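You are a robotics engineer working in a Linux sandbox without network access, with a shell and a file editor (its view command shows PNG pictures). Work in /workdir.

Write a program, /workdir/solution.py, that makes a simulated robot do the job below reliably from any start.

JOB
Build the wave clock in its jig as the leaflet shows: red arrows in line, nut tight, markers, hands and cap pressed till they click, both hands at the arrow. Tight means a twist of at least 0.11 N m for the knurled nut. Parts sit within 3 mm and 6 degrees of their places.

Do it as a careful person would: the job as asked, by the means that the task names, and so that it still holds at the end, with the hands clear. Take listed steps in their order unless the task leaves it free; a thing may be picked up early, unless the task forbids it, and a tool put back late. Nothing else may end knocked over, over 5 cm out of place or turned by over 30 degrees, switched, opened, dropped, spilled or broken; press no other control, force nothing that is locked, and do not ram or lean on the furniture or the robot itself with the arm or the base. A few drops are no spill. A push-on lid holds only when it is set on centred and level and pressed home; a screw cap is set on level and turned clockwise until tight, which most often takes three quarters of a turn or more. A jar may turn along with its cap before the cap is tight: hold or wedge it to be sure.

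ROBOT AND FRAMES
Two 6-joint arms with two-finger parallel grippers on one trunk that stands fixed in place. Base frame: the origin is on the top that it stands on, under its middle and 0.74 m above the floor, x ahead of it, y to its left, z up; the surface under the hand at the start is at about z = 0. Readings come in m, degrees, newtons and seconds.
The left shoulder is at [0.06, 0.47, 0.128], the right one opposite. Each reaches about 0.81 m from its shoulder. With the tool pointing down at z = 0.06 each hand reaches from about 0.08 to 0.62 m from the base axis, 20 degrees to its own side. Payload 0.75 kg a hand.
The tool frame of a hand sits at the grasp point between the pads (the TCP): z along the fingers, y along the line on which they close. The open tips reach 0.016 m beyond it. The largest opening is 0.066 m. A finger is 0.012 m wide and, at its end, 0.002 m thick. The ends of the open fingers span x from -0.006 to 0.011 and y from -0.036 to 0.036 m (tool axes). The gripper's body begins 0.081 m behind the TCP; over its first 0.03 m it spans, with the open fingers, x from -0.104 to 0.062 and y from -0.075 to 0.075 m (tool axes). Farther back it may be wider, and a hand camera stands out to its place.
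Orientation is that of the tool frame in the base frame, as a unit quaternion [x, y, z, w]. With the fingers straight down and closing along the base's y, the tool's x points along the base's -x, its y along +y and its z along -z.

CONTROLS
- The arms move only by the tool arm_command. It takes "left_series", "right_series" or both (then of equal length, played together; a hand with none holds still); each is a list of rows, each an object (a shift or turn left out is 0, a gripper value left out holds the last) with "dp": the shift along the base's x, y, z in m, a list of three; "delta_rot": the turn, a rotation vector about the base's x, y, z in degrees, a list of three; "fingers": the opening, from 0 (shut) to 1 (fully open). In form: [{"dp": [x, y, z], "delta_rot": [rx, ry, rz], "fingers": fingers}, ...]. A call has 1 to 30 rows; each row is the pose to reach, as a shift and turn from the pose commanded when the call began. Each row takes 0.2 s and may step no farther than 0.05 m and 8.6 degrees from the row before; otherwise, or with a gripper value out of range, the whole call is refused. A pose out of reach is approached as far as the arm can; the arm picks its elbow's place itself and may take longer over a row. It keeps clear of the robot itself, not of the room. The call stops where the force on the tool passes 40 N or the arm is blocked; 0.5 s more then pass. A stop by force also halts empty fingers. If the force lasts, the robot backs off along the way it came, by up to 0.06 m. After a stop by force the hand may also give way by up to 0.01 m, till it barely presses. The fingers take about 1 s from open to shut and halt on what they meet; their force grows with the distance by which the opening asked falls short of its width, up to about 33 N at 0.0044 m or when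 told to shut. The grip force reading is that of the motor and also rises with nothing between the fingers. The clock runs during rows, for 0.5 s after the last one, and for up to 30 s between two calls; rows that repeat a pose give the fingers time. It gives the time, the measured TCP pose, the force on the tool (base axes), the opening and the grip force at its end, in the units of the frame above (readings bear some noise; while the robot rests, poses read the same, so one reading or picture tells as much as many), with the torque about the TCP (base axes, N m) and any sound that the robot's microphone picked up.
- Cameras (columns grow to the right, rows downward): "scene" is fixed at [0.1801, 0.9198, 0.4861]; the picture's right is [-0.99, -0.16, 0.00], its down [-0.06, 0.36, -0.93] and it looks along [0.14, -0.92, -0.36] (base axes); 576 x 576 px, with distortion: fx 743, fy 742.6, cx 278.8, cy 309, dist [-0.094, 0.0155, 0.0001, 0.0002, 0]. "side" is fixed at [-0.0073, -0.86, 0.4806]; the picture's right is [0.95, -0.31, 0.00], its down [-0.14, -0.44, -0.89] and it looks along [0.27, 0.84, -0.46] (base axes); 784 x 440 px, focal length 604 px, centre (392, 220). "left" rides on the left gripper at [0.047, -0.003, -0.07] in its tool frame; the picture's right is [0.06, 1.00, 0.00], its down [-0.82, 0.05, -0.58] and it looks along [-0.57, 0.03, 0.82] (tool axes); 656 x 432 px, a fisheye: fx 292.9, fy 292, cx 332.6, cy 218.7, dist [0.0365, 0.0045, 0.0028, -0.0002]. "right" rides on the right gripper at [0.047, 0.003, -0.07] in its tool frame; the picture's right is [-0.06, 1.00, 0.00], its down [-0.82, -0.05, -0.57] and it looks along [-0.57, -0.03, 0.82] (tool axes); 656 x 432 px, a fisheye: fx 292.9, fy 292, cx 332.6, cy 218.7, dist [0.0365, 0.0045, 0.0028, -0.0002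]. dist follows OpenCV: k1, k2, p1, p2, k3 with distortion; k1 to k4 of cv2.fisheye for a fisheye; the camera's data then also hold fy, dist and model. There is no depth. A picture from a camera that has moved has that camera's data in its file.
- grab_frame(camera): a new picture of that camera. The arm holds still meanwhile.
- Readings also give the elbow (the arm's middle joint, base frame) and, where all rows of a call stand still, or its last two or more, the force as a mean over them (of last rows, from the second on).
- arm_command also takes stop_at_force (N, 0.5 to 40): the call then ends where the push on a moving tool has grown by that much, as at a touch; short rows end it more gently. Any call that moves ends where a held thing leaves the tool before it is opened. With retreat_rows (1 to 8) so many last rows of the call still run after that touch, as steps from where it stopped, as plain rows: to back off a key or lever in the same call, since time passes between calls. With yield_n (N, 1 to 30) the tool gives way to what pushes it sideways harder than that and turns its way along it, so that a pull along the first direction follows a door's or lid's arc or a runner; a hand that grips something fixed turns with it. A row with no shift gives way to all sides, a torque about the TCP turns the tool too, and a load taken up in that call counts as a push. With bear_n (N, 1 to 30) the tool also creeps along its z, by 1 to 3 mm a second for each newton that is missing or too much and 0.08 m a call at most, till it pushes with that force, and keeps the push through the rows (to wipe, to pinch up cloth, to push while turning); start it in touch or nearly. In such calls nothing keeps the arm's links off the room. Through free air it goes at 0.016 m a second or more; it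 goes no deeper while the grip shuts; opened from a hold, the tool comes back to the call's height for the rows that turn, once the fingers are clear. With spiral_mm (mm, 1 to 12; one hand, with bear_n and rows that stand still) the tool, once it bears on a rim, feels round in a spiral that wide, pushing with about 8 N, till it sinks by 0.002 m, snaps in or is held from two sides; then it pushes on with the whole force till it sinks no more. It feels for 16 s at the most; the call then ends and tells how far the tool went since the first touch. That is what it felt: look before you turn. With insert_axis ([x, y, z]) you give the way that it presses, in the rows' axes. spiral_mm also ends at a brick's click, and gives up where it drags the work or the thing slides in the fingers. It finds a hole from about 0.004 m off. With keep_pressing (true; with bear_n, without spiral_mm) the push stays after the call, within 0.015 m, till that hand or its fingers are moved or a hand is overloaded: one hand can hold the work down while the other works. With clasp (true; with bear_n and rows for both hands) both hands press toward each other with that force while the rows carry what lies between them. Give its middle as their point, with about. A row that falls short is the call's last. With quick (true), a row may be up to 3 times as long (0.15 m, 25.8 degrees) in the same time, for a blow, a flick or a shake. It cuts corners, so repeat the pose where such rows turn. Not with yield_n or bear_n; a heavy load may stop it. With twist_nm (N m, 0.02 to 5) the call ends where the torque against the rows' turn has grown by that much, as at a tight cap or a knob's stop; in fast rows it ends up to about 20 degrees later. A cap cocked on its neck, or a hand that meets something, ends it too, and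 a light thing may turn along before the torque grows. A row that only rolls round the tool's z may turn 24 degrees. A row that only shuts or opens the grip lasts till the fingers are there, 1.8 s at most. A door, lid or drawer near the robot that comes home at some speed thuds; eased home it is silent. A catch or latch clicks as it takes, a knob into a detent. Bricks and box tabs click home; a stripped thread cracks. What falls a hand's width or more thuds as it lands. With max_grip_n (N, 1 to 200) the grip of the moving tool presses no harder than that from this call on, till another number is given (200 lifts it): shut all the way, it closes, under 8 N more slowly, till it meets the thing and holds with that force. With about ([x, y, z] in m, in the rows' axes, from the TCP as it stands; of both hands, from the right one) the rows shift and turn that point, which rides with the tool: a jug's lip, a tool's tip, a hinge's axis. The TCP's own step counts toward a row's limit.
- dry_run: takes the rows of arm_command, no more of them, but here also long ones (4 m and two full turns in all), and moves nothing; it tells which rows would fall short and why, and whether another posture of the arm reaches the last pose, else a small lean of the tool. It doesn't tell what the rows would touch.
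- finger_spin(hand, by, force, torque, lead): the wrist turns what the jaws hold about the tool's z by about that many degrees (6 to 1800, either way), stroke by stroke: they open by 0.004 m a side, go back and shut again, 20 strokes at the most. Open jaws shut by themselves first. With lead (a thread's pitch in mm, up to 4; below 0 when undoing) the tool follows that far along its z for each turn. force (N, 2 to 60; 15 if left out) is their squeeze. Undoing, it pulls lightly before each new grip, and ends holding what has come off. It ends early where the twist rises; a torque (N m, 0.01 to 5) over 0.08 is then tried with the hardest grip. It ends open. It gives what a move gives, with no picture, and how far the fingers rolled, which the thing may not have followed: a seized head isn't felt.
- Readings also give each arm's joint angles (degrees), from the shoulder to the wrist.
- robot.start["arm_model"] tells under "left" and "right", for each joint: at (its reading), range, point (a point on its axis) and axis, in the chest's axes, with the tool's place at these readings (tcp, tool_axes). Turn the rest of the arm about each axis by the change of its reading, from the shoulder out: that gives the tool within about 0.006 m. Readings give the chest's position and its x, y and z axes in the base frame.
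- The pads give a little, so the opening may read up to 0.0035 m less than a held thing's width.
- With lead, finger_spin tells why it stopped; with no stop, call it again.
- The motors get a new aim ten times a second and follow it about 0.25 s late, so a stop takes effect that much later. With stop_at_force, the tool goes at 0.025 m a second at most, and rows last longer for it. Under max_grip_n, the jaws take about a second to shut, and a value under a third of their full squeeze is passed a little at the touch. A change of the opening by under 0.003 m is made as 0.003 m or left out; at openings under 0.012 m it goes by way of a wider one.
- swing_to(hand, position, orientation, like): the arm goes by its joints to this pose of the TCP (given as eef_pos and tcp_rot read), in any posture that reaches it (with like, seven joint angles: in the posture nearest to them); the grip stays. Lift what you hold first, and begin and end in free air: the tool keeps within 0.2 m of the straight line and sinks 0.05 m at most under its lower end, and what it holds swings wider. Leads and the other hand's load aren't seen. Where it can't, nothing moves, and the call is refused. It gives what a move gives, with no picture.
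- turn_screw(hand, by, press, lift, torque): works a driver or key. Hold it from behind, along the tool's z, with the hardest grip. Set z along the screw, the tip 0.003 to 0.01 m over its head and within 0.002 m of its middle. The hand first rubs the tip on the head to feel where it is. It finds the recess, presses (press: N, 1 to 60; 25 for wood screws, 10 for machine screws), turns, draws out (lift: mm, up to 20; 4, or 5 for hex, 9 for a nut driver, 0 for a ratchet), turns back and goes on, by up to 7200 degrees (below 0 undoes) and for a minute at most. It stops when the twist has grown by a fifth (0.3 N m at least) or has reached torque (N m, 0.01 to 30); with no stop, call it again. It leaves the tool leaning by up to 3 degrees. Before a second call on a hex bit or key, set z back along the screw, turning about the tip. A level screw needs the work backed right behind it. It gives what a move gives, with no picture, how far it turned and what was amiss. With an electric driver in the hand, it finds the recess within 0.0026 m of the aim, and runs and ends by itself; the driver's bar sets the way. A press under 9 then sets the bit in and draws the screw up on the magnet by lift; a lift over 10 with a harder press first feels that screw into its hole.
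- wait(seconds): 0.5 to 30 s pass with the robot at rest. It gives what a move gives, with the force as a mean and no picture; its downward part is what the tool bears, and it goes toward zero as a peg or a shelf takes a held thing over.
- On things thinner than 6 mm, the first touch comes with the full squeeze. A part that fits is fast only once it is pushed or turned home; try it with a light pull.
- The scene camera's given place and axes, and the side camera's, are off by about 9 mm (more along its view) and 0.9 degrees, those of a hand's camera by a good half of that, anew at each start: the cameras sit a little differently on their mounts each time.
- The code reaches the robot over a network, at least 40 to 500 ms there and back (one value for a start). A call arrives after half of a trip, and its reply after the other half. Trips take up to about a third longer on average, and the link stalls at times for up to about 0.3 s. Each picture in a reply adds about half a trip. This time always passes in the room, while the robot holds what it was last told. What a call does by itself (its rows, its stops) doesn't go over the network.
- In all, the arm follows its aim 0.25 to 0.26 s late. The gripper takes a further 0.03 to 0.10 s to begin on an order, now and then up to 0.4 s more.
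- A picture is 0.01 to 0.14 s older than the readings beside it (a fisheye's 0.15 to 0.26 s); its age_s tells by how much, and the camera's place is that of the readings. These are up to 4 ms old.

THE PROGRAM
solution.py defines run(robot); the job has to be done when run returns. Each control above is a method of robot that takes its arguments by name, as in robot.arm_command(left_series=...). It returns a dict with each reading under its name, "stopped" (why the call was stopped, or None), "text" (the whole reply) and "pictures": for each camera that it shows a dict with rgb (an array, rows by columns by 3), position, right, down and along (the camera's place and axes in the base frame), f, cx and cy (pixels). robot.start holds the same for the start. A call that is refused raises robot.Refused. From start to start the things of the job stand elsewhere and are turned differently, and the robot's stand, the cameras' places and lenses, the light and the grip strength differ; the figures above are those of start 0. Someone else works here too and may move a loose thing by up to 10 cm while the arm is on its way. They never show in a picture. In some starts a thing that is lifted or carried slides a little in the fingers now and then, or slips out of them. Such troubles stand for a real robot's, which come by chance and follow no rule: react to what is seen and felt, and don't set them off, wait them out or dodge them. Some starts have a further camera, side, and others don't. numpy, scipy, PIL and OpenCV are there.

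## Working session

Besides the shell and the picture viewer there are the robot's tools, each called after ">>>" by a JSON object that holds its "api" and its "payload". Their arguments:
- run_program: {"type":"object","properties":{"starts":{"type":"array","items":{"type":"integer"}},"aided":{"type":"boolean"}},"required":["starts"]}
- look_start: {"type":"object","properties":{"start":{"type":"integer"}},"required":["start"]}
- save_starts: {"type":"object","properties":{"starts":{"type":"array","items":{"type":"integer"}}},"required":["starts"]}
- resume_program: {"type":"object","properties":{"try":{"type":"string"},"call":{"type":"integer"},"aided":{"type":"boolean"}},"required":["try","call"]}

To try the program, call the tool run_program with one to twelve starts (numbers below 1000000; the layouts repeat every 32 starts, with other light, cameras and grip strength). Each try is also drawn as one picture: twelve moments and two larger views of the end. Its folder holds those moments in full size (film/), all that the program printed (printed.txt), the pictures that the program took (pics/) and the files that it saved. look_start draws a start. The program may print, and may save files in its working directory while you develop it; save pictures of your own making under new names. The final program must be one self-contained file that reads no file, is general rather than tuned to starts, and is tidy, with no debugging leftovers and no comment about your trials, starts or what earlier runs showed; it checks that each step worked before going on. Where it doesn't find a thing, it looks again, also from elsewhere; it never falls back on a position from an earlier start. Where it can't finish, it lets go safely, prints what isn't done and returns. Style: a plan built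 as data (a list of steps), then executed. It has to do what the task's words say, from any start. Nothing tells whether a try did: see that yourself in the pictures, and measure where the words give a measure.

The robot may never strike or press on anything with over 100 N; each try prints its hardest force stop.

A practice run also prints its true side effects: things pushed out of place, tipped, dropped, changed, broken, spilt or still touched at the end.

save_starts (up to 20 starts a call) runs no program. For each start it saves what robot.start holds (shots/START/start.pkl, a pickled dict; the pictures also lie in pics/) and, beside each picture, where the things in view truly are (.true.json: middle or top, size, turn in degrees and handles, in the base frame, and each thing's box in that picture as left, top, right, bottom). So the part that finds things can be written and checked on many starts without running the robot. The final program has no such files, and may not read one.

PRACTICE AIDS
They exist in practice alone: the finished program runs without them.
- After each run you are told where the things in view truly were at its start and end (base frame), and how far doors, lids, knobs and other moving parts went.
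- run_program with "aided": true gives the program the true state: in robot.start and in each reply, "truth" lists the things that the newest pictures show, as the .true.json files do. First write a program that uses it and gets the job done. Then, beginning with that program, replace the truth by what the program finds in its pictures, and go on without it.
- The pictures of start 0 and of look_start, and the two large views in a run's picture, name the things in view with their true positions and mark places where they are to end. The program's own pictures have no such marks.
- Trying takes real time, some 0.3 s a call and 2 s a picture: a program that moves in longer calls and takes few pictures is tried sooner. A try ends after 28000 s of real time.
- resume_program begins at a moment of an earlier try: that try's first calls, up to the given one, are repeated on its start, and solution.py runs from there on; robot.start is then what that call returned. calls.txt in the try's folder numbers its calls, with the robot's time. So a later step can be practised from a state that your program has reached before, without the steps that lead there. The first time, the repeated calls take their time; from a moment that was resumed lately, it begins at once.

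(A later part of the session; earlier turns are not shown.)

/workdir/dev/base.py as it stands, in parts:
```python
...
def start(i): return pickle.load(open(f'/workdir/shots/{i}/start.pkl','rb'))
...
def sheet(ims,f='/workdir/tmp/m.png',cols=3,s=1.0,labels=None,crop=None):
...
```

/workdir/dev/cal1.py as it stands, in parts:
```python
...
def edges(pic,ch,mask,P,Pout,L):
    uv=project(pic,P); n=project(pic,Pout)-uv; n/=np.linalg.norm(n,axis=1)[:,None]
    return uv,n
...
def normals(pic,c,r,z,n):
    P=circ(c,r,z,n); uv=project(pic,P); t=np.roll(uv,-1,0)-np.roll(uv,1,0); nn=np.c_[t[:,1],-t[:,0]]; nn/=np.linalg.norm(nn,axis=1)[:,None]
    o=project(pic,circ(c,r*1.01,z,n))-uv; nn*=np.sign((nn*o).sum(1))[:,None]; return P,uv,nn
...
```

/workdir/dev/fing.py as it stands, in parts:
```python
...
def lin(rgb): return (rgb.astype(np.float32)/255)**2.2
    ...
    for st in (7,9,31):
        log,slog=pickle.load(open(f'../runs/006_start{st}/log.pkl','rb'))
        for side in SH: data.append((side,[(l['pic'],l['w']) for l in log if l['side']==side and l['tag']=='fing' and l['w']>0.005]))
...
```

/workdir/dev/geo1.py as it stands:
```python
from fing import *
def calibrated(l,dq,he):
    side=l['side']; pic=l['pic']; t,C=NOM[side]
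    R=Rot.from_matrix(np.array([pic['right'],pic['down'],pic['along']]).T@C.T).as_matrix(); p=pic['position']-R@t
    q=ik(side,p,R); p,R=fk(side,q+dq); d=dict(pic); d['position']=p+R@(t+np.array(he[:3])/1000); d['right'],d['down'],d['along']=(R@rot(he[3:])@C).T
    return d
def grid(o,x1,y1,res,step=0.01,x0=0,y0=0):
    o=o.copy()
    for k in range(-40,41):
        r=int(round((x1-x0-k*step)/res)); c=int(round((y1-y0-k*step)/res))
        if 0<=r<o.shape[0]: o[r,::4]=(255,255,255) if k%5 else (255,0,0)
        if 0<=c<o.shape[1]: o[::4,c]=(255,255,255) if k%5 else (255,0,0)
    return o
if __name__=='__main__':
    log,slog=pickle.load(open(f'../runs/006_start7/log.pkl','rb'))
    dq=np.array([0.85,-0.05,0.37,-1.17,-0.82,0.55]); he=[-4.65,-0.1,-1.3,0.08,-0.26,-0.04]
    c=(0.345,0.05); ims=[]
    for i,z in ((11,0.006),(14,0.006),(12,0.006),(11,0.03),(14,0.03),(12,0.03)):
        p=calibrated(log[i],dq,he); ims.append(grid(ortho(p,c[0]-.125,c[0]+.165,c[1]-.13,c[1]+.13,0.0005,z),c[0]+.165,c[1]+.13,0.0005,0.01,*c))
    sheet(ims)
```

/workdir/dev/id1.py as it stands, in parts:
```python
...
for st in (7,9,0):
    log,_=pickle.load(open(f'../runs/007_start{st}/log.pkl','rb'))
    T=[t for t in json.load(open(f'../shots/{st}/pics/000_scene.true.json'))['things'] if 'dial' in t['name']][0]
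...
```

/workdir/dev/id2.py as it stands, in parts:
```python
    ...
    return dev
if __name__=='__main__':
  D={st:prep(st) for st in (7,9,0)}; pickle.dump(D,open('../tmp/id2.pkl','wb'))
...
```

View /workdir/tmp/m.png

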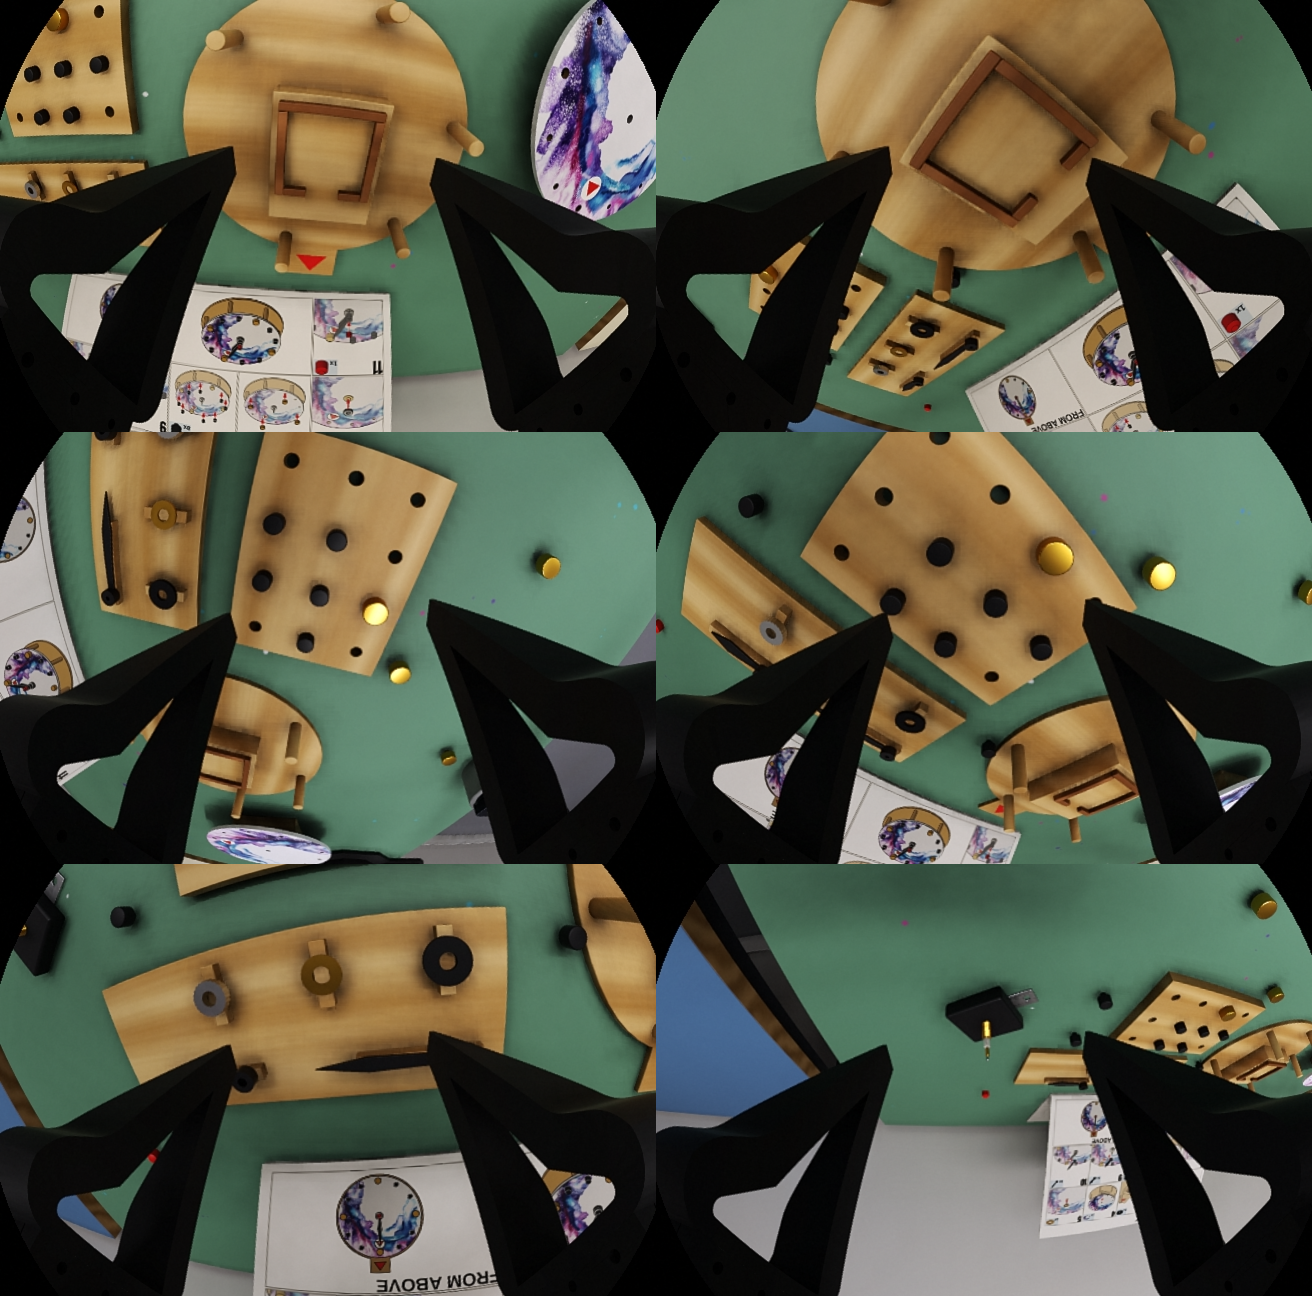

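```bash
mkdir -p /workdir/src; cd /workdir/src; cat > a_geometry.py <<'EOF'
"""Builds the wave clock in its jig.

The hand cameras first calibrate both arms on the jig, the trays and the dial. The leaflet's steps
are then drawn up as a list and carried out one by one, each checked by sight before the next.
Lengths are in metres and angles in degrees unless a name or a comment says otherwise.
"""
import itertools
from dataclasses import dataclass, field

import cv2
import numpy as np
from scipy import ndimage
from scipy.spatial.transform import Rotation

# ---------------------------------------------------------------- geometry

MM = 0.001
X, Y, Z = np.eye(3)
DOWN = np.diag([-1.0, 1.0, -1.0])


def turn(vector):
    """Rotation matrix of a rotation vector."""
    return cv2.Rodrigues(np.radians(np.asarray(vector, float)))[0]


def turn_of(matrix):
    """Rotation vector of a rotation matrix."""
    return Rotation.from_matrix(matrix).as_rotvec(degrees=True)


def norm(v):
    return np.linalg.norm(v, axis=-1)


def unit(v):
    v = np.asarray(v, float)
    return v / (norm(v)[..., None] + 1e-12)


def wrap(angle, period=360.0):
    return (angle + period / 2) % period - period / 2


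def bearing(v):
    return float(np.degrees(np.arctan2(v[1], v[0])))


def heading(angle):
    a = np.radians(angle)
    return np.stack([np.cos(a), np.sin(a), np.zeros_like(a)], -1)


def angle_between(a, b):
    return float(np.degrees(np.arccos(np.clip(unit(a) @ unit(b), -1, 1))))


def attitude(yaw, pitch=0.0, roll=0.0):
    """Tool axes: fingers down, swung forward by pitch towards the bearing yaw, rolled about themselves."""
    return turn(Z * yaw) @ turn(-Y * pitch) @ DOWN @ turn(Z * roll)


class Pose:
    """A rigid placement: origin p and axes R."""

    def __init__(self, p=(0, 0, 0), R=np.eye(3)):
        self.p, self.R = np.array(p, float), np.array(R, float)

    def __matmul__(self, other):
        return Pose(self.p + self.R @ other.p, self.R @ other.R)

    def __call__(self, points):
        return np.asarray(points, float) @ self.R.T + self.p

    def inverse(self):
        return Pose(-self.R.T @ self.p, self.R.T)

    def shifted(self, by):
        return Pose(self.p + by, self.R)

    def turned(self, vector, about=None):
        about, R = self.p if about is None else about, turn(vector)
        return Pose(about + R @ (self.p - about), R @ self.R)

    def towards(self, other, part):
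        return Pose(self.p + (other.p - self.p) * part, turn(turn_of(other.R @ self.R.T) * part) @ self.R)

    @property
    def yaw(self):
        return bearing(self.R[:, 0])

    @property
    def tilt(self):
        return angle_between(self.R[:, 2], Z)


def level(p, yaw=0.0):
    return Pose(p, turn(Z * yaw))


# ---------------------------------------------------------------- the arms' linkage

SIDES = ('left', 'right')
SENSE = {'left': -1.0, 'right': 1.0}
SHOULDER = {'left': np.array([0.06, 0.47, 0.128]), 'right': np.array([0.06, -0.47, 0.128])}
LINKS = np.array([[0, 0, 0], [0.06, 0, 0.3], [0, 0, 0.3], [0, 0, 0], [0, 0, 0], [0, 0, 0.2]])


def forward(side, q, base=None):
    """The tool's pose at joint angles q, with a point on each joint's axis and that axis."""
    base = base or Pose(SHOULDER[side])
    p, R, points, axes = base.p, base.R, [], []
    for axis, angle, link in zip((Z * SENSE[side], Y, Y, Z * SENSE[side], Y, Z * SENSE[side]), q, LINKS):
        points.append(p)
        axes.append(R @ axis)
        R = R @ turn(axis * angle)
        p = p + R @ link
    return Pose(p, R), np.array(points), np.array(axes)


def inverse(side, tool, base=None):
    """Joint angles for a tool pose (elbow up, wrist bent down), or None beyond the arm's length."""
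    tool = (base or Pose(SHOULDER[side])).inverse() @ tool
    wrist = tool.p - LINKS[5, 2] * tool.R[:, 2]
    upper, fore, crook = norm(LINKS[1]), norm(LINKS[2]), np.arctan2(LINKS[1, 0], LINKS[1, 2])
    cosine = (wrist @ wrist - upper ** 2 - fore ** 2) / (2 * upper * fore)
    if abs(cosine) >= 1:
        return None
    bend = np.arccos(cosine)
    lean = np.arctan2(norm(wrist[:2]), wrist[2]) - np.arctan2(fore * np.sin(bend), upper + fore * cosine)
    q = np.degrees([np.arctan2(wrist[1], wrist[0]), lean - crook, bend + crook])
    M = (turn(Z * q[0]) @ turn(Y * (q[1] + q[2]))).T @ tool.R
    hand = np.degrees([np.arctan2(M[1, 2], M[0, 2]), np.arccos(np.clip(M[2, 2], -1, 1)), np.arctan2(M[2, 1], -M[2, 0])])
    return np.r_[q, hand] * [SENSE[side], 1, 1, SENSE[side], 1, SENSE[side]]


def slides(directions):
    """Twists (motion of the origin, turn in radians) per millimetre along these directions."""
    return np.c_[directions * MM, np.zeros_like(directions)]


def hinges(points, axes):
    """Twists per degree about these axes."""
    return np.radians(np.c_[np.cross(points, axes), axes])
EOF
cat > b_camera.py <<'EOF'


# ---------------------------------------------------------------- pictures

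LINEAR = ((np.arange(256) / 255.0) ** 2.2).astype(np.float32)


def camera_mount(side):
    """Where a hand camera is meant to sit in its tool's frame."""
    s = -SENSE[side]
    axes = np.array([[0.0603 * s, 0.9982, 0], [-0.8164, 0.0494 * s, -0.5755], [-0.5744, 0.0346 * s, 0.8179]])
    return Pose([0.0474, -0.0029 * s, -0.0703], Rotation.from_matrix(axes.T).as_matrix())


MOUNT = {side: camera_mount(side) for side in SIDES}


class Camera:
    """A fisheye camera at a pose."""

    def __init__(self, pose, focal, centre, dist):
        self.pose, self.p, self.focal, self.centre, self.dist = pose, pose.p, focal, centre, dist

    def at(self, pose):
        return Camera(pose, self.focal, self.centre, self.dist)

    def stretch(self, theta):
        t, k = theta * theta, self.dist
        return 1 + t * (k[0] + t * (k[1] + t * (k[2] + t * k[3])))

    def project(self, points):
        v = (points - self.p) @ self.pose.R
        r = np.hypot(v[..., 0], v[..., 1]) + 1e-12
        theta = np.minimum(np.arctan2(r, v[..., 2]), 1.7)
        return v[..., :2] * (theta * self.stretch(theta) / r)[..., None] * self.focal + self.centre

    def rays(self, pixels):
        v = (np.asarray(pixels, float) - self.centre) / self.focal
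        theta = bent = norm(v) + 1e-12
        for _ in range(6):
            theta = bent / self.stretch(theta)
        return np.concatenate([v * (np.sin(theta) / bent)[..., None], np.cos(theta)[..., None]], -1) @ self.pose.R.T

    def on_level(self, pixels, z):
        rays = self.rays(pixels)
        return self.p + rays * ((z - self.p[2]) / np.minimum(rays[..., 2:], -1e-3))

    def slope(self, points, normals):
        """How many pixels the points' images move along the normals, per metre along x, y and z."""
        moved = self.project(points[:, None] + 1e-5 * np.eye(3)) - self.project(points)[:, None]
        return (moved * normals[:, None]).sum(-1) / 1e-5


def sample(image, pixels):
    """Bilinear values of an image at an array of pixel positions; 0 outside it."""
    shape = pixels.shape[:-1]
    count = int(np.prod(shape))
    grid = np.zeros((count // 512 + 1, 512, 2), np.float32)
    grid.reshape(-1, 2)[:count] = pixels.reshape(-1, 2)
    values = cv2.remap(image, grid, None, cv2.INTER_LINEAR)
    return values.reshape(-1, *image.shape[2:])[:count].reshape(shape + image.shape[2:])


@dataclass
class Outline:
    """Points on a thing's edges, each with the edge's direction and a direction out of the thing."""
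    points: np.ndarray
    along: np.ndarray
    out: np.ndarray

    def __add__(self, other):
        return Outline(*(np.vstack(pair) for pair in zip(vars(self).values(), vars(other).values())))

    def __getitem__(self, keep):
        return Outline(self.points[keep], self.along[keep], self.out[keep])

    def placed(self, pose):
        return Outline(pose(self.points), self.along @ pose.R.T, self.out @ pose.R.T)

    def flipped(self):
        return Outline(self.points, self.along, -self.out)

    def facing(self, eye):
        """The cosine between each point's way out and its way to the eye."""
        return (unit(eye - self.points) * self.out).sum(1)

    def seen_by(self, camera):
        """The points' pixels and the outward normals in the picture."""
        pixels = camera.project(self.points)
        tangent = unit(camera.project(self.points + 1e-5 * self.along) - pixels)
        normal = tangent[:, ::-1] * [1, -1]
        outward = ((camera.project(self.points + 1e-5 * self.out) - pixels) * normal).sum(1)
        return pixels, normal * np.where(outward < 0, -1, 1)[:, None]


def joined(outlines):
    return sum(outlines, Outline(*np.zeros((3, 0, 3))))


def circle(centre, radius, count):
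    out = heading(np.arange(count) * 360.0 / count)
    return Outline(np.asarray(centre, float) + radius * out, np.cross(Z, out), out)


def line(a, b, out, count, margin=0.06):
    a, b = np.asarray(a, float), np.asarray(b, float)
    points = a + np.outer(np.linspace(margin, 1 - margin, count), b - a)
    return Outline(points, np.tile(unit(b - a), (count, 1)), np.tile(unit(out), (count, 1)))


def polygon(corners, z, spacing, closed=True):
    """The edges between corners that run anticlockwise on the level z."""
    corners = [np.array([x, y, z]) for x, y in corners]
    pairs = zip(corners, corners[1:] + corners[:1] * closed)
    return joined(line(a, b, np.cross(b - a, Z), max(2, int(norm(b - a) / spacing))) for a, b in pairs)


def rectangle(length, width):
    return [(length / 2, -width / 2), (length / 2, width / 2), (-length / 2, width / 2), (-length / 2, -width / 2)]


def flanks(centre, radius, low, high, eye, count):
    """The two side contours of an upright cylinder as seen from the eye."""
    centre = np.array([centre[0], centre[1], 0.0])
    spread = np.degrees(np.arccos(min(1.0, radius / (norm((eye - centre)[:2]) + 1e-9))))
    outs = heading(bearing(eye - centre) + np.array([spread, -spread]))
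    return joined(line(centre + radius * o + low * Z, centre + radius * o + high * Z, o, count, 0.2) for o in outs)


def strongest_rise(image, pixels, normals, reach):
    """Offset along each normal, within reach pixels, where the image rises most steeply; and that rise."""
    steps = np.arange(-np.ceil(reach) - 4, np.ceil(reach) + 4.1, 0.5)
    grid = pixels[:, None] + normals[:, None] * steps[:, None]
    aside = (normals[:, ::-1] * [1, -1])[:, None]
    profile = sum(sample(image, grid + aside * k) for k in (-1, 0, 1)) / 3
    rise = ndimage.gaussian_filter1d(profile, 1.6, axis=1, order=1) * 2
    best = np.where(np.abs(steps) <= reach, rise, -np.inf).argmax(1)
    a, b, c = (rise[np.arange(len(best)), best + k] for k in (-1, 0, 1))
    offset = steps[best] + 0.25 * np.clip((a - c) / np.minimum(a - 2 * b + c, -1e-9), -1, 1)
    return offset, np.where((b >= a) & (b >= c), b, 0)
EOF
cd ../dev; cat > col1.py <<'EOF'
from geo1 import *
# colour statistics of table / wood over starts, hand cameras
for i in range(32):
    s=start(i); row=''
    for side in SH:
        im=lin(cv2.GaussianBlur(s['pictures'][side]['rgb'],(0,0),1)).reshape(-1,3)+1e-4
        a=np.log(im[:,0]/im[:,1]); b=np.log(im[:,2]/im[:,1])
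        g=(a<-0.35)&(b<-0.15)&(im[:,1]>0.02); w=(a>0.25)&(b<-0.6)&(im[:,0]>0.06)
        row+=' | %s G %.2f (%.2f %.2f)+-(%.2f %.2f) n%2d'%(side[0],np.median(im[g,1]),np.median(a[g]),np.median(b[g]),a[g].std(),b[g].std(),g.mean()*100)
        row+=' W %.2f (%.2f %.2f)'%(np.median(im[w,1]),np.median(a[w]),np.median(b[w])) if w.sum()>1500 else ' '*20
    if i%2==0: print(i,row)
EOF
python3 col1.py
```

```text
0  | l G 0.19 (-0.78 -0.64)+-(0.07 0.06) n31 W 0.20 (0.63 -1.36) | r G 0.21 (-0.83 -0.64)+-(0.08 0.06) n28 W 0.28 (0.51 -1.26)
2  | l G 0.23 (-0.89 -0.43)+-(0.07 0.05) n32 W 0.19 (0.59 -1.21) | r G 0.11 (-1.01 -0.47)+-(0.10 0.06) n27 W 0.16 (0.41 -1.17)
4  | l G 0.14 (-1.04 -0.45)+-(0.08 0.06) n37 W 0.16 (0.44 -1.25) | r G 0.22 (-0.93 -0.46)+-(0.11 0.06) n28 W 0.26 (0.38 -1.10)
6  | l G 0.25 (-0.53 -0.69)+-(0.08 0.09) n25 W 0.30 (0.56 -1.30) | r G 0.18 (-0.66 -0.59)+-(0.09 0.09) n31 W 0.18 (0.45 -1.28)
8  | l G 0.14 (-0.85 -0.80)+-(0.06 0.05) n41 W 0.15 (0.64 -1.52) | r G 0.18 (-0.82 -0.76)+-(0.08 0.07) n29 W 0.24 (0.58 -1.44)
10  | l G 0.14 (-0.70 -0.75)+-(0.07 0.07) n20 W 0.18 (0.67 -1.41) | r G 0.14 (-0.88 -0.67)+-(0.09 0.07) n27 W 0.19 (0.48 -1.32)
12  | l G 0.15 (-0.94 -0.65)+-(0.07 0.05) n34 W 0.18 (0.55 -1.38) | r G 0.17 (-0.86 -0.66)+-(0.09 0.07) n27 W 0.26 (0.46 -1.30)
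14  | l G 0.14 (-0.93 -0.59)+-(0.08 0.05) n27 W 0.15 (0.59 -1.29) | r G 0.20 (-0.95 -0.52)+-(0.09 0.06) n28 W 0.26 (0.49 -1.19)
16  | l G 0.12 (-0.80 -0.68)+-(0.06 0.05) n34 W 0.14 (0.71 -1.42) | r G 0.14 (-0.81 -0.59)+-(0.07 0.05) n21 W 0.19 (0.59 -1.25)
18  | l G 0.17 (-0.91 -0.51)+-(0.07 0.05) n28 W 0.19 (0.58 -1.23) | r G 0.22 (-0.79 -0.43)+-(0.09 0.05) n34 W 0.26 (0.46 -1.06)
20  | l G 0.15 (-1.08 -0.61)+-(0.10 0.07) n28 W 0.16 (0.45 -1.37) | r G 0.17 (-0.93 -0.63)+-(0.09 0.07) n28 W 0.20 (0.48 -1.34)
22  | l G 0.28 (-0.62 -0.60)+-(0.06 0.06) n40 W 0.17 (0.68 -1.45) | r G 0.25 (-0.59 -0.63)+-(0.07 0.06) n31 W 0.31 (0.54 -1.24)
24  | l G 0.18 (-0.84 -0.58)+-(0.07 0.06) n43 W 0.15 (0.59 -1.37) | r G 0.17 (-0.82 -0.57)+-(0.09 0.06) n23 W 0.25 (0.46 -1.17)
26  | l G 0.24 (-0.96 -0.60)+-(0.08 0.06) n30 W 0.22 (0.52 -1.37) | r G 0.18 (-0.97 -0.56)+-(0.10 0.07) n26 W 0.26 (0.38 -1.20)
28  | l G 0.26 (-0.82 -0.49)+-(0.09 0.06) n31 W 0.19 (0.50 -1.27) | r G 0.28 (-0.89 -0.45)+-(0.08 0.05) n28 W 0.29 (0.41 -1.22)
30  | l G 0.28 (-0.76 -0.66)+-(0.08 0.07) n35 W 0.06 (0.75 -1.61) | r G 0.37 (-0.61 -0.61)+-(0.08 0.08) n25 W 0.46 (0.45 -1.12)
```

```bash
cd /workdir/src; python3 - <<'EOF'
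s=open('b_camera.py').read()
s=s.replace("best = np.where(np.abs(steps) <= reach, rise, -np.inf).argmax(1)","best = np.where(np.abs(steps) <= reach, rise * (1 - 0.4 * (steps / reach) ** 2), -np.inf).argmax(1)")
s=s.replace("""    a, b, c = (rise[np.arange(len(best)), best + k] for k in (-1, 0, 1))
""","""    rows = np.arange(len(best))
    best += np.argmax([rise[rows, best + k] for k in (-1, 0, 1)], axis=0) - 1
    a, b, c = (rise[rows, best + k] for k in (-1, 0, 1))
""")
s+='''

# Edges of a finger, in millimetres from its pad's plane (tool axes): across the tip, up the far side, up the back.
FINGER_EDGES = np.array([[[8.6, -0.1, 15], [-1.4, -0.2, 15]], [[-1.4, -0.2, 15], [-10.7, 2.4, -11]], [[8.6, 1.75, 15], [13.9, 13.2, -11]]])
FINGER_HULL = np.array([[8.6, -0.1, 15], [-1.4, -0.2, 15], [8.6, 1.75, 15], [-10.7, 2.4, -11], [13.9, 13.2, -11], [-28, 5, -58], [26, 6, -58],
                        [22, 42, -40], [22, 48, -62], [-20, 40, -62]])


def finger_points(points, width, sign):
    return (points * MM + Y * width / 2) * [1, sign, 1]


def finger_outline(width):
    """The fingers' visible edges in the tool's frame."""
    parts = []
    for sign in (1, -1):
        for (a, b), out, count, margin in zip(finger_points(FINGER_EDGES, width, sign), (Z, -Y * sign, Y * sign), (6, 14, 12), (0.22, 0.1, 0.12)):
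            parts.append(line(a, b, out, count, margin))
    return joined(parts)


class Picture:
    """A hand camera's picture with the joint angles it was taken at, and its colours sorted."""

    def __init__(self, side, data, width):
        self.side, self.width, self.rgb = side, width, data['rgb']
        axes = Rotation.from_matrix(np.array([data['right'], data['down'], data['along']]).T).as_matrix()
        self.q = inverse(side, Pose(data['position'], axes) @ MOUNT[side].inverse())
        self.lens = Camera(MOUNT[side], np.array([data['f'], data['fy']]), np.array([data['cx'], data['cy']]) - 0.5, data['dist'])
        self.sightings, self.equations, self.layers = [], None, {}

    def layer(self, name):
        if name not in self.layers:
            self.layers[name] = getattr(self, 'make_' + name)()
        return self.layers[name]

    def make_colour(self):
        """Linear colours, scaled so that the green bench has the same colour in every light."""
        colour = LINEAR[self.rgb]
        coarse = cv2.resize(colour, None, fx=0.25, fy=0.25, interpolation=cv2.INTER_AREA).reshape(-1, 3)
        bench = coarse[(coarse[:, 0] < 0.7 * coarse[:, 1]) & (coarse[:, 2] < 0.85 * coarse[:, 1]) & (coarse[:, 1] > 0.03)]
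        if len(bench) < 200:
            return colour
        cast = np.median(bench / bench[:, 1:2], axis=0)
        gain = (np.array([0.43, 1, 0.55]) / cast) ** 0.6 * 0.2 / np.percentile(bench[:, 1], 65)
        return colour * gain.astype(np.float32)

    def make_smooth(self):
        return cv2.GaussianBlur(self.layer('colour'), (0, 0), 1.0)

    def make_light(self):
        return self.layer('colour').mean(2)

    def make_warmth(self):
        return self.layer('colour')[..., 0] - 0.8 * self.layer('colour')[..., 1]

    def make_hue(self):
        """Logarithms of red over green and of blue over green."""
        logs = np.log(self.layer('smooth') + 0.003)
        return np.dstack([logs[..., 0] - logs[..., 1], logs[..., 2] - logs[..., 1]])

    def make_bench(self):
        red, blue = self.layer('hue').transpose(2, 0, 1)
        return ((red < -0.3) & (blue < -0.15)).astype(np.float32)

    def make_wood(self):
        red, blue = self.layer('hue').transpose(2, 0, 1)
        return ((red > 0.05) & (blue < -0.5) & (red < 1.3)).astype(np.float32)

    def make_clear(self):
        """1 where neither the fingers nor the lens's rim hide the view."""
        clear = np.zeros(self.rgb.shape[:2], np.uint8)
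        cv2.circle(clear, tuple(self.lens.centre.astype(int).tolist()), 322, 1, -1)
        clear[:3], clear[-3:], clear[:, :3], clear[:, -3:] = 0, 0, 0, 0
        for sign in (1, -1):
            corners = finger_points(FINGER_HULL, self.width, sign)
            chords = corners[:, None, None] + (corners - corners[:, None])[:, :, None] * np.linspace(0, 1, 12)[:, None]
            cv2.polylines(clear, self.lens.project(chords).reshape(-1, 12, 2).round().astype(np.int32), False, 0, 5)
        count, labels, stats, _ = cv2.connectedComponentsWithStats(clear, connectivity=4)
        return (labels == 1 + stats[1:, cv2.CC_STAT_AREA].argmax()).astype(np.float32)

    def forget(self):
        self.layers = {}
'''
open('b_camera.py','w').write(s)
EOF
cat > c_calibration.py <<'EOF'


# ---------------------------------------------------------------- calibration

@dataclass
class Sighting:
    """Edge points of a landmark (in its own frame) and where a picture shows them."""
    landmark: str
    points: np.ndarray
    pixels: np.ndarray
    normals: np.ndarray
    scatter: float


class Calibration:
    """One least-squares estimate of both arms' errors and of the landmarks' places. Its unknowns are in mm and degrees."""
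    SHAKE = np.array([0.12, 0.12, 0.12, 0.04, 0.04, 0.04])

    def __init__(self):
        self.x, self.sigma, self.blocks, self.homes, self.pictures = np.zeros(0), np.zeros(0), {}, {}, []
        self.covariance = np.zeros((0, 0))
        for side in SIDES:
            self.add_block(side + ' arm', [7, 7, 2, 0.5, 0.5, 1, 0.7, 0.7, 2.5, 2.5, 2.5])
            self.add_block(side + ' mount', [3.5, 3.5, 3.5, 0.4, 0.4, 0.4])
            self.add_block(side + ' lens', [0.15, 0.4, 0.4])

    def add_block(self, name, sigma):
        self.blocks[name] = np.arange(len(sigma)) + len(self.x)
        self.x, self.sigma = np.r_[self.x, np.zeros(len(sigma))], np.r_[self.sigma, sigma]
        self.covariance = np.pad(self.covariance, (0, len(sigma))) + np.diag(np.r_[0 * self.x[:-len(sigma)], np.square(sigma)])

    def add_landmark(self, name, home, sigma):
        self.homes[name] = home
        self.add_block(name, sigma)

    def landmark(self, name):
        x = self.x[self.blocks[name]]
        return self.homes[name].turned(x[3:]).shifted(x[:3] * MM)

    def base(self, side):
        x = self.x[self.blocks[side + ' arm']]
        return Pose(SHOULDER[side] + x[:3] * MM, turn([x[3], x[4], 0]))

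    def zeros(self, side):
        return self.x[self.blocks[side + ' arm']][5:]

    def mount(self, side):
        x = self.x[self.blocks[side + ' mount']]
        return MOUNT[side].turned(x[3:]).shifted(x[:3] * MM)

    def tool(self, side, q):
        """Where the tool truly is when the joints read q."""
        return forward(side, q + self.zeros(side), self.base(side))[0]

    def joints(self, side, tool):
        """What the joints read when the tool truly has this pose."""
        q = inverse(side, tool, self.base(side))
        return None if q is None else q - self.zeros(side)

    def camera(self, picture):
        x, lens = self.x[self.blocks[picture.side + ' lens']], picture.lens
        pose = self.tool(picture.side, picture.q) @ self.mount(picture.side)
        return Camera(pose, lens.focal * (1 + x[0] / 100), lens.centre + x[1:], lens.dist)

    def place(self, picture, landmark):
        return self.tool(picture.side, picture.q) if landmark == 'fingers' else self.landmark(landmark)

    def linearise(self, picture, sighting):
        """Residuals in pixels, their derivatives by all unknowns, and by a shake of the hand."""
        side, camera, place = picture.side, self.camera(picture), self.place(picture, sighting.landmark)
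        tool, points, axes = forward(side, picture.q + self.zeros(side), self.base(side))
        world = place(sighting.points)
        pixels, slope = camera.project(world), camera.slope(world, sighting.normals)
        wrench = np.c_[slope, np.cross(world, slope)]
        J, shake = np.zeros((len(world), len(self.x))), np.zeros((len(world), 6))
        J[:, self.blocks[side + ' mount']] = -wrench @ np.vstack([slides(tool.R.T), hinges(camera.p, tool.R.T)]).T
        J[:, self.blocks[side + ' lens']] = np.c_[((pixels - camera.centre) * sighting.normals).sum(1) / 100, sighting.normals]
        if sighting.landmark != 'fingers':
            J[:, self.blocks[side + ' arm']] = -wrench @ np.vstack([slides(np.eye(3)), hinges(points[0], np.eye(3)[:2]), hinges(points, axes)]).T
            J[:, self.blocks[sighting.landmark]] = wrench @ np.vstack([slides(np.eye(3)), hinges(place.p, np.eye(3))]).T
            shake = wrench @ np.vstack([slides(np.eye(3)), hinges(camera.p, np.eye(3))]).T * self.SHAKE
        return ((pixels - sighting.pixels) * sighting.normals).sum(1), J, shake

    def spread(self, picture, landmark, outline):
        """The present uncertainty, in pixels, of where a picture shows a landmark's edges."""
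        pixels, normals = outline.placed(self.place(picture, landmark)).seen_by(self.camera(picture))
        J = self.linearise(picture, Sighting(landmark, outline.points, pixels, normals, 1))[1]
        return float(np.sqrt(np.percentile(((J @ self.covariance) * J).sum(1), 90)))

    def set_up(self, picture):
        """A picture's share of the normal equations, with outliers weighed down and the shake eliminated."""
        parts = [np.column_stack(self.linearise(picture, s)) / s.scatter for s in picture.sightings if len(s.points)]
        if not parts:
            picture.equations = None
            return
        rows = np.vstack(parts)
        rows /= np.sqrt(1 + (rows[:, :1] / 1.5) ** 2)
        used = np.flatnonzero(np.abs(rows[:, 1:-6]).max(0))
        main, shake = np.c_[rows[:, 0], rows[:, 1 + used]], rows[:, -6:]
        mixed = shake.T @ main
        normal = main.T @ main - mixed.T @ np.linalg.solve(shake.T @ shake + np.eye(6), mixed)
        picture.equations = used, normal[1:, 1:], normal[1:, 1:] @ self.x[used] - normal[1:, 0]

    def solve(self, pictures, rounds=2):
        for _ in range(rounds):
            for picture in pictures:
                self.set_up(picture)
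            A, b = np.diag(self.sigma ** -2.0), np.zeros(len(self.x))
            for used, share, pull in (p.equations for p in self.pictures if p.equations):
                A[np.ix_(used, used)] += share
                b[used] += pull
            self.covariance = np.linalg.inv(A)
            self.x = self.covariance @ b

    def absorb(self, picture, landmarks, reach=None):
        """Finds the landmarks' edges in a picture, searching ever more narrowly, and takes them into the estimate."""
        if picture not in self.pictures:
            self.pictures.append(picture)
        if reach is None:
            shown = [(name, shown_outline(self, picture, name)) for name in landmarks]
            reach = max([3 * self.spread(picture, name, outline) for name, outline in shown if len(outline.points) > 8], default=0)
        reach = float(np.clip(reach, 4, 40))
        while True:
            picture.sightings = [s for s in picture.sightings if s.landmark not in landmarks]
            picture.sightings += [s for name in landmarks for s in sight_landmark(self, picture, name, max(reach, 2))]
            self.solve([picture])
            if reach < 2:
                return
            reach *= 0.6

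    def agreement(self, picture, landmark):
        """How many of a landmark's edge points a picture shows where the estimate puts them."""
        return sum(int((np.abs(self.linearise(picture, s)[0]) < 0.8).sum()) for s in picture.sightings if s.landmark == landmark and len(s.points))
EOF
cat > d_landmarks.py <<'EOF'


# ---------------------------------------------------------------- the jig, the trays and the dial

G = dict(jr=0.115, jz=0.006, tl=0.155, tw=0.025, pin=0.029, pout=0.035, pz=0.036, postr=0.1, postrad=0.006, postz=0.049, posta=-15,
         rl=0.16, rw=0.12, rz=0.012, yl=0.24, yw=0.095, yz=0.010)
DIAL_RADIUS, DIAL_THICKNESS, HOLE_RING, STAND_HEIGHT = 0.110, 0.006, 0.09625, 0.040


def dial_hole(hour):
    """An hour's hole in the dial's frame, whose origin is the middle of the face and whose x is the arrow."""
    return HOLE_RING * heading(-30.0 * hour)


def hole_radius(hour):
    return 0.00325 if hour % 3 else 0.00425


def edge_sets(kind, eye, width):
    """A landmark's edges as seen from the eye (both in its own frame), each with the sort of step it shows."""
    if kind == 'fingers':
        return [(finger_outline(width), 'dark')]
    if kind == 'dial':
        rim = circle([0, 0, 0], DIAL_RADIUS, 120)
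        holes = joined(circle(dial_hole(hour), hole_radius(hour), 12) for hour in range(12)) + circle([0, 0, 0], 0.00433, 12)
        return [(rim[rim.facing(eye) < 0], 'rim'), (holes, 'hole')]
    if kind == 'jig':
        disc = circle([0, 0, G['jz']], G['jr'], 120)
        tab = polygon([(G['jr'], -G['tw']), (G['tl'], -G['tw']), (G['tl'], G['tw']), (G['jr'], G['tw'])], G['jz'], 0.006, False)
        top, thickness = disc[disc.points[:, 0] < G['jr'] * 0.965] + tab, G['jz']
        w, v = G['pout'], G['pin']
        walls = (polygon([(w, 0.014), (w, w), (-w, w), (-w, -w), (w, -w), (w, -0.014)], G['pz'], 0.006, False)
                 + polygon([(v, 0.014), (v, v), (-v, v), (-v, -v), (v, -v), (v, -0.014)], G['pz'], 0.006, False).flipped())
        extra = [(walls[walls.facing(eye) < 0], 'wall')]
    else:
        length, breadth, thickness = (G['rl'], G['rw'], G['rz']) if kind == 'rack' else (G['yl'], G['yw'], G['yz'])
        top, extra = polygon(rectangle(length, breadth), thickness, 0.006), []
    side_seen = top.facing(eye) * thickness / norm(top.points - eye)
    return [(top[side_seen <= 0.001], 'board'), (top[side_seen > 0.001], 'crease')] + extra


def shown_sets(cal, picture, landmark):
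    place, camera = cal.place(picture, landmark), cal.camera(picture)
    for outline, sort in edge_sets(landmark.split()[0], place.inverse()(camera.p), picture.width):
        pixels = camera.project(place(outline.points))
        near = norm(place(outline.points) - camera.p) < 0.55
        yield (outline if landmark == 'fingers' else outline[(sample(picture.layer('clear'), pixels) > 0.99) & near]), sort


def shown_outline(cal, picture, landmark):
    return joined(outline for outline, _ in shown_sets(cal, picture, landmark))


def sight_landmark(cal, picture, landmark, reach):
    """Looks for a landmark's edges within reach pixels of where they are expected."""
    place, camera, found = cal.place(picture, landmark), cal.camera(picture), []
    light, bench, wood, clear = (picture.layer(name) for name in ('light', 'bench', 'wood', 'clear'))
    coarse = reach > 5
    for outline, sort in shown_sets(cal, picture, landmark):
        if len(outline.points) == 0 or (coarse and sort in ('hole', 'wall')):
            continue
        pixels, normals = outline.placed(place).seen_by(camera)
        if sort in ('board', 'crease'):
            image, least = (bench - wood, 0.1) if coarse else (-picture.layer('warmth'), 0.01)
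        elif sort == 'rim':
            image, least = (bench, 0.1) if coarse else (-light, 0.015)
        else:
            image, least = (np.sqrt(light), 0.02) if coarse else (light, 0.008)
        offset, rise = strongest_rise(image, pixels, normals, reach)
        pixels = pixels + normals * offset[:, None]
        inner, outer = pixels - 3.5 * normals, pixels + 3.5 * normals
        good = rise > least
        if sort == 'dark':
            good &= sample(light, inner) < 0.3 * sample(light, outer)
        else:
            good &= np.minimum(sample(clear, inner), sample(clear, outer)) > 0.99
        if sort == 'board' or (sort == 'crease' and coarse):
            good &= np.minimum(sample(wood, inner), sample(bench, outer)) > 0.5
        elif sort == 'crease':
            good &= np.minimum(sample(wood, inner), sample(wood, pixels + 3 * normals)) > 0.5
        elif sort == 'rim' and coarse:
            good &= sample(wood, inner) < 0.5
        elif sort == 'hole':
            good &= sample(light, pixels - 2 * normals) < 0.6 * sample(light, outer)
        found.append(Sighting(landmark, outline.points[good], pixels[good], normals[good], max(0.4, reach / 5)))
        found[-1].sort = sort
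    return found


def top_view(cal, pictures, image_of, z, step=0.004):
    """The mean of a layer over pictures, laid out on the level z; with the places of its cells."""
    cells = np.stack(np.meshgrid(np.arange(-0.1, 0.7, step), np.arange(-0.6, 0.6, step), [z], indexing='ij'), -1)[:, :, 0]
    total, count = np.zeros(cells.shape[:2], np.float32), np.zeros(cells.shape[:2], np.float32)
    for picture in pictures:
        camera = cal.camera(picture)
        pixels = camera.project(cells)
        clear = sample(picture.layer('clear'), pixels) * (unit(camera.p - cells)[..., 2] > 0.55)
        total += clear * sample(image_of(picture), pixels)
        count += clear
    return total / np.maximum(count, 1), cells


def spot_landmark(cal, pictures, kind, region):
    """The rough pose at which a landmark's shape best fits the pictures, within (x0, x1, y0, y1); and how well."""
    step = 0.004
    grid = np.stack(np.meshgrid(*[np.arange(-45, 46) * step] * 2, [0], indexing='ij'), -1)[:, :, 0]
    if kind == 'dial':
        view, cells = top_view(cal, pictures, lambda p: (1 - p.layer('wood')) * (p.layer('light') > 0.04) - 2 * p.layer('bench'), STAND_HEIGHT)
    else:
        view, cells = top_view(cal, pictures, lambda p: p.layer('wood') - p.layer('bench'), 0.01)
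    allowed = (cells[..., 0] > region[0]) & (cells[..., 0] < region[1]) & (cells[..., 1] > region[2]) & (cells[..., 1] < region[3])
    best = (-1, None)
    for yaw in {'dial': [0], 'jig': range(-40, 41, 5)}.get(kind, range(-130, -49, 4)):
        x, y, _ = level([0, 0, 0], yaw).inverse()(grid).transpose(2, 0, 1)
        if kind in ('rack', 'tray'):
            length, breadth = (G['rl'], G['rw']) if kind == 'rack' else (G['yl'], G['yw'])
            outside = np.maximum(np.abs(x) - length / 2, np.abs(y) - breadth / 2)
        else:
            outside = np.hypot(x, y) - DIAL_RADIUS
            if kind == 'jig':
                outside = np.minimum(outside - 0.005, np.maximum(np.abs(x - 0.1) - G['tl'] + 0.1, np.abs(y) - G['tw']))
        inner, ring = outside < 0, (outside > 0) & (outside < 0.016)
        score = cv2.filter2D(view, -1, (inner / inner.sum() - 0.7 * ring / ring.sum()).astype(np.float32), borderType=cv2.BORDER_CONSTANT)
        at = np.unravel_index(np.where(allowed, score, -9).argmax(), score.shape)
        if score[at] / 1.7 > best[0]:
            best = score[at] / 1.7, level(cells[at] * [1, 1, 0] + Z * (kind == 'dial') * (STAND_HEIGHT + DIAL_THICKNESS), yaw)
    return best[1], best[0]


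def spot_arrow(cal, pictures, pose, radius):
    """The bearing, from a pose's origin, of the red arrow that lies about radius away on the pose's level."""
    angles, radii = np.arange(0, 360, 1.0), radius + np.linspace(-0.012, 0.012, 13)
    cells = pose.p + heading(angles)[:, None] * radii[:, None]
    votes = np.zeros(len(angles))
    for picture in pictures:
        red, blue = sample(picture.layer('hue'), cal.camera(picture).project(cells)).transpose(2, 0, 1)
        votes += ((red > 1.5) & (red - blue > 1.5)).sum(1)
    votes = ndimage.gaussian_filter1d(votes, 3, mode='wrap')
    return wrap(angles[votes.argmax()]) if votes.max() > 1 else None
EOF
cat > /workdir/build.sh <<'EOF'
cat /workdir/src/[a-z]_*.py > /workdir/dev/lib.py
EOF
sh ../build.sh; cd ../dev; cat > dv.py <<'EOF'
from lib import *
import lib, pickle, json, time
from base import sheet, start
np.set_printoptions(precision=3,suppress=True,linewidth=190)
def truth(st): return json.load(open(f'/workdir/shots/{st}/pics/000_scene.true.json'))['things']
def draw(cal,p,names=(),s=1):
    im=cv2.resize(p.rgb,None,fx=s,fy=s,interpolation=cv2.INTER_CUBIC)
    im[cv2.resize(p.layer('clear'),None,fx=s,fy=s)<0.5,2]+=60
    for n in names:
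        for u in cal.camera(p).project(cal.place(p,n)(shown_outline(cal,p,n).points)): cv2.circle(im,tuple(((u+.5)*s-.5).round().astype(int).tolist()),0,(0,0,255))
    for g in p.sightings:
        if len(g.points):
          for u,r in zip(g.pixels,cal.linearise(p,g)[0]): cv2.circle(im,tuple(((u+.5)*s-.5).round().astype(int).tolist()),1,(0,255,255) if abs(r)<.8 else (255,0,0))
    return im
def report(cal):
    for n,b in cal.blocks.items():
        if n in cal.homes: l=cal.landmark(n); print(n,(l.p*1000).round(1),round(l.yaw,2),end=' ')
        else: print(n,cal.x[b].round(2),end=' ')
        print('+-',np.sqrt(np.diag(cal.covariance))[b].round(2))
    R={}
    for p in cal.pictures:
        for g in p.sightings:
            if len(g.points): R.setdefault((g.landmark,g.sort),[]).append(cal.linearise(p,g)[0])
    for k,v in sorted(R.items()): v=np.concatenate(v); print('  ',k,len(v),'med %.2f mad %.2f'%(np.median(v),np.median(abs(v-np.median(v)))),end=';')
    print()
EOF
cat > t1.py <<'EOF'
from dv import *
import sys
def calib(st,extra=False):
    log,_=pickle.load(open(f'../runs/006_start{st}/log.pkl','rb'))
    if extra: log+=pickle.load(open(f'../runs/007_start{st}/log.pkl','rb'))[0][::4]
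    P=[Picture(l['side'],l['pic'],l['w']) for l in log]
    for p,l in zip(P,log): p.tag=l['tag']
    cal=Calibration(); t=time.time()
    for p in P:
        if p.tag=='fing' and p.width>0.03: cal.absorb(p,['fingers'])
    P=[p for p in P if p.tag not in('fing','closed')]
    def first(p,kind,region):
        pose,sc=spot_landmark(cal,[p],kind,region)
        if kind=='dial': pose=level(pose.p,spot_arrow(cal,[p],pose,0.07))
        print(kind,pose.p,pose.yaw,sc)
        cal.add_landmark(kind,pose,[30,30,.01,.01,.01,8]); cal.absorb(p,[kind])
    tag=lambda t,side: [p for p in P if p.tag==t and p.side==side]
    first(tag('dial','left')[1],'dial',(0.05,0.5,0.15,0.5))
    for p in tag('dial','left')[1:]: cal.absorb(p,['dial'])
    first(tag('jig','left')[1],'jig',(0.1,0.5,-0.1,0.2))
    for p in tag('jig','left')[1:]: cal.absorb(p,['jig','dial'])
    first(tag('tray','right')[1],'rack',(0.1,0.45,-0.4,-0.05)); r=cal.landmark('rack').p
    first(tag('parts','right')[0],'tray',(r[0]+0.06,0.6,-0.4,-0.05))
    for p in tag('tray','right')[1:]+tag('parts','right'): cal.absorb(p,['rack','tray'])
    for p in tag('jig','right')[1:]: cal.absorb(p,['rack','tray','jig'])
    P=[p for p in P if p.equations and p is not tag('dial','left')[0]]
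    for k in range(2):
        for p in P: cal.absorb(p,['rack','tray','jig','dial'])
    print('time',time.time()-t); report(cal); return cal,P
if __name__=='__main__':
  for st in (9,31,7):
    cal,P=calib(st)
  sheet([draw(cal,P[i],['rack','tray','jig','dial']) for i in (3,12,20,26)],cols=2)
EOF
python3 t1.py
```

```text
dial [0.276 0.292 0.046] -14.0 0.61324656
jig [0.256 0.048 0.   ] 0.0 0.73496157
rack [ 0.212 -0.2    0.   ] -82.0 0.77256185
tray [ 0.356 -0.212  0.   ] -94.0 0.7348956
time 4.3719727993011475
left arm [-1.57  2.96 -1.3  -0.37  0.03  0.32  0.25 -0.31 -0.35 -2.27  0.86] +- [5.68 4.71 0.4  0.06 0.05 0.39 0.07 0.08 0.03 0.08 0.05]
left mount [ 1.79 -1.73 -3.69  0.03  0.35 -0.  ] +- [0.04 0.06 0.08 0.04 0.04 0.04]
left lens [0.15 0.3  0.19] +- [0.04 0.24 0.2 ]
right arm [ 1.11 -3.38  1.57  2.46 -0.17 -0.39  2.53 -0.11  1.25 -1.46 -0.21] +- [5.67 4.7  0.47 0.09 0.06 0.39 0.11 0.09 0.04 0.09 0.06]
right mount [ 7.33 -0.19 -9.36  0.97 -0.17  0.4 ] +- [0.06 0.08 0.1  0.05 0.04 0.05]
right lens [0.67 0.37 1.2 ] +- [0.05 0.3  0.24]
dial [287.5 289.8  46. ] -16.29 +- [5.1  4.9  0.01 0.01 0.01 0.39]
jig [256.4  50.8  -0. ] -0.3 +- [4.72 4.85 0.01 0.01 0.01 0.39]
rack [ 210.1 -192.3    0. ] -85.0 +- [4.88 4.79 0.01 0.01 0.01 0.39]
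tray [ 354.6 -212.6    0. ] -93.07 +- [4.91 5.06 0.01 0.01 0.01 0.39]
   ('dial', 'hole') 1290 med 0.16 mad 0.31;   ('dial', 'rim') 767 med -0.17 mad 0.25;   ('fingers', 'dark') 256 med 0.05 mad 0.10;   ('jig', 'board') 1172 med 0.16 mad 0.30;   ('jig', 'crease') 136 med 0.12 mad 0.39;   ('jig', 'wall') 565 med -0.28 mad 0.50;   ('rack', 'board') 719 med 0.03 mad 0.53;   ('rack', 'crease') 195 med 0.11 mad 0.34;   ('tray', 'board') 663 med -0.75 mad 0.80;   ('tray', 'crease') 240 med -1.08 mad 0.53;
dial [0.288 0.292 0.046] -42.0 0.537424
jig [0.348 0.052 0.   ] 0.0 0.7395285
rack [ 0.288 -0.192  0.   ] -90.0 0.82690144
tray [ 0.444 -0.244  0.   ] -90.0 0.7077945
time 4.486357927322388
left arm [-1.1  -0.61 -1.29 -0.18  0.01  0.44  0.11 -0.05 -3.13  1.01  0.78] +- [5.59 4.71 0.33 0.07 0.07 0.37 0.09 0.06 0.03 0.06 0.05]
left mount [ 3.83  5.31 -3.71  0.04 -0.   -0.08] +- [0.05 0.06 0.08 0.04 0.03 0.04]
left lens [ 0.07 -0.55 -0.2 ] +- [0.04 0.23 0.18]
right arm [ 1.   -1.27  2.7   1.94 -0.25  1.51  2.17 -0.04 -2.55 -1.67  0.7 ] +- [5.58 4.71 0.44 0.08 0.07 0.37 0.1  0.09 0.03 0.08 0.05]
right mount [-4.2   0.35 -1.43  0.17  0.26  0.24] +- [0.05 0.06 0.08 0.05 0.05 0.04]
right lens [0.86 0.76 0.61] +- [0.05 0.29 0.25]
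dial [291.1 305.5  46. ] -40.48 +- [5.1  4.88 0.01 0.01 0.01 0.37]
jig [349.8  53.8  -0. ] 0.49 +- [4.72 4.99 0.01 0.01 0.01 0.37]
rack [ 294.1 -187.8    0. ] -89.23 +- [4.85 4.88 0.01 0.01 0.01 0.37]
tray [ 435.  -228.8    0. ] -89.37 +- [4.93 5.2  0.01 0.01 0.01 0.37]
   ('dial', 'hole') 1400 med 0.14 mad 0.30;   ('dial', 'rim') 786 med -0.18 mad 0.26;   ('fingers', 'dark') 256 med 0.06 mad 0.11;   ('jig', 'board') 1074 med 0.14 mad 0.31;   ('jig', 'crease') 161 med -0.19 mad 0.68;   ('jig', 'wall') 543 med -0.22 mad 0.52;   ('rack', 'board') 642 med 0.12 mad 0.46;   ('rack', 'crease') 187 med 0.25 mad 0.44;   ('tray', 'board') 667 med -0.38 mad 0.72;   ('tray', 'crease') 183 med -1.28 mad 0.31;
dial [0.256 0.288 0.046] 2.0 0.58893955
jig [0.352 0.052 0.   ] 0.0 0.73362195
rack [ 0.288 -0.196  0.   ] -90.0 0.8080726
tray [ 0.444 -0.24   0.   ] -86.0 0.756414
time 3.9812681674957275
left arm [ 2.8   0.24 -0.95 -0.41 -0.92  0.39  0.9   0.22 -0.87 -0.75  0.9 ] +- [5.7  4.71 0.32 0.09 0.08 0.39 0.12 0.06 0.04 0.06 0.05]
left mount [-4.72  0.01 -0.75  0.09  0.1   0.08] +- [0.04 0.05 0.08 0.04 0.04 0.04]
left lens [ 0.05  0.09 -0.5 ] +- [0.04 0.28 0.21]
right arm [-3.46 -1.83  4.1   1.88 -0.82  0.58  2.58  0.3  -1.46 -3.3   1.45] +- [5.69 4.71 0.45 0.08 0.07 0.39 0.1  0.09 0.03 0.08 0.05]
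right mount [ 1.96  1.78 -0.14 -0.01  0.45  0.73] +- [0.05 0.07 0.08 0.05 0.04 0.05]
right lens [0.8  0.69 0.41] +- [0.04 0.29 0.24]
dial [266.  299.4  46. ] 2.03 +- [5.15 4.86 0.01 0.01 0.01 0.4 ]
jig [354.2  50.9  -0. ] -0.14 +- [4.72 5.05 0.01 0.01 0.01 0.4 ]
rack [ 296.  -189.9    0. ] -89.85 +- [4.87 4.92 0.01 0.01 0.01 0.39]
tray [ 435.7 -227.1    0. ] -88.23 +- [4.94 5.29 0.01 0.01 0.01 0.39]
   ('dial', 'hole') 340 med 0.03 mad 0.52;   ('dial', 'rim') 754 med -0.06 mad 0.26;   ('fingers', 'dark') 256 med 0.02 mad 0.10;   ('jig', 'board') 1099 med 0.17 mad 0.33;   ('jig', 'crease') 199 med -0.01 mad 0.65;   ('jig', 'wall') 591 med -0.20 mad 0.51;   ('rack', 'board') 708 med 0.17 mad 0.50;   ('rack', 'crease') 189 med 0.42 mad 0.65;   ('tray', 'board') 731 med -0.27 mad 0.57;   ('tray', 'crease') 228 med -1.25 mad 0.53;
```

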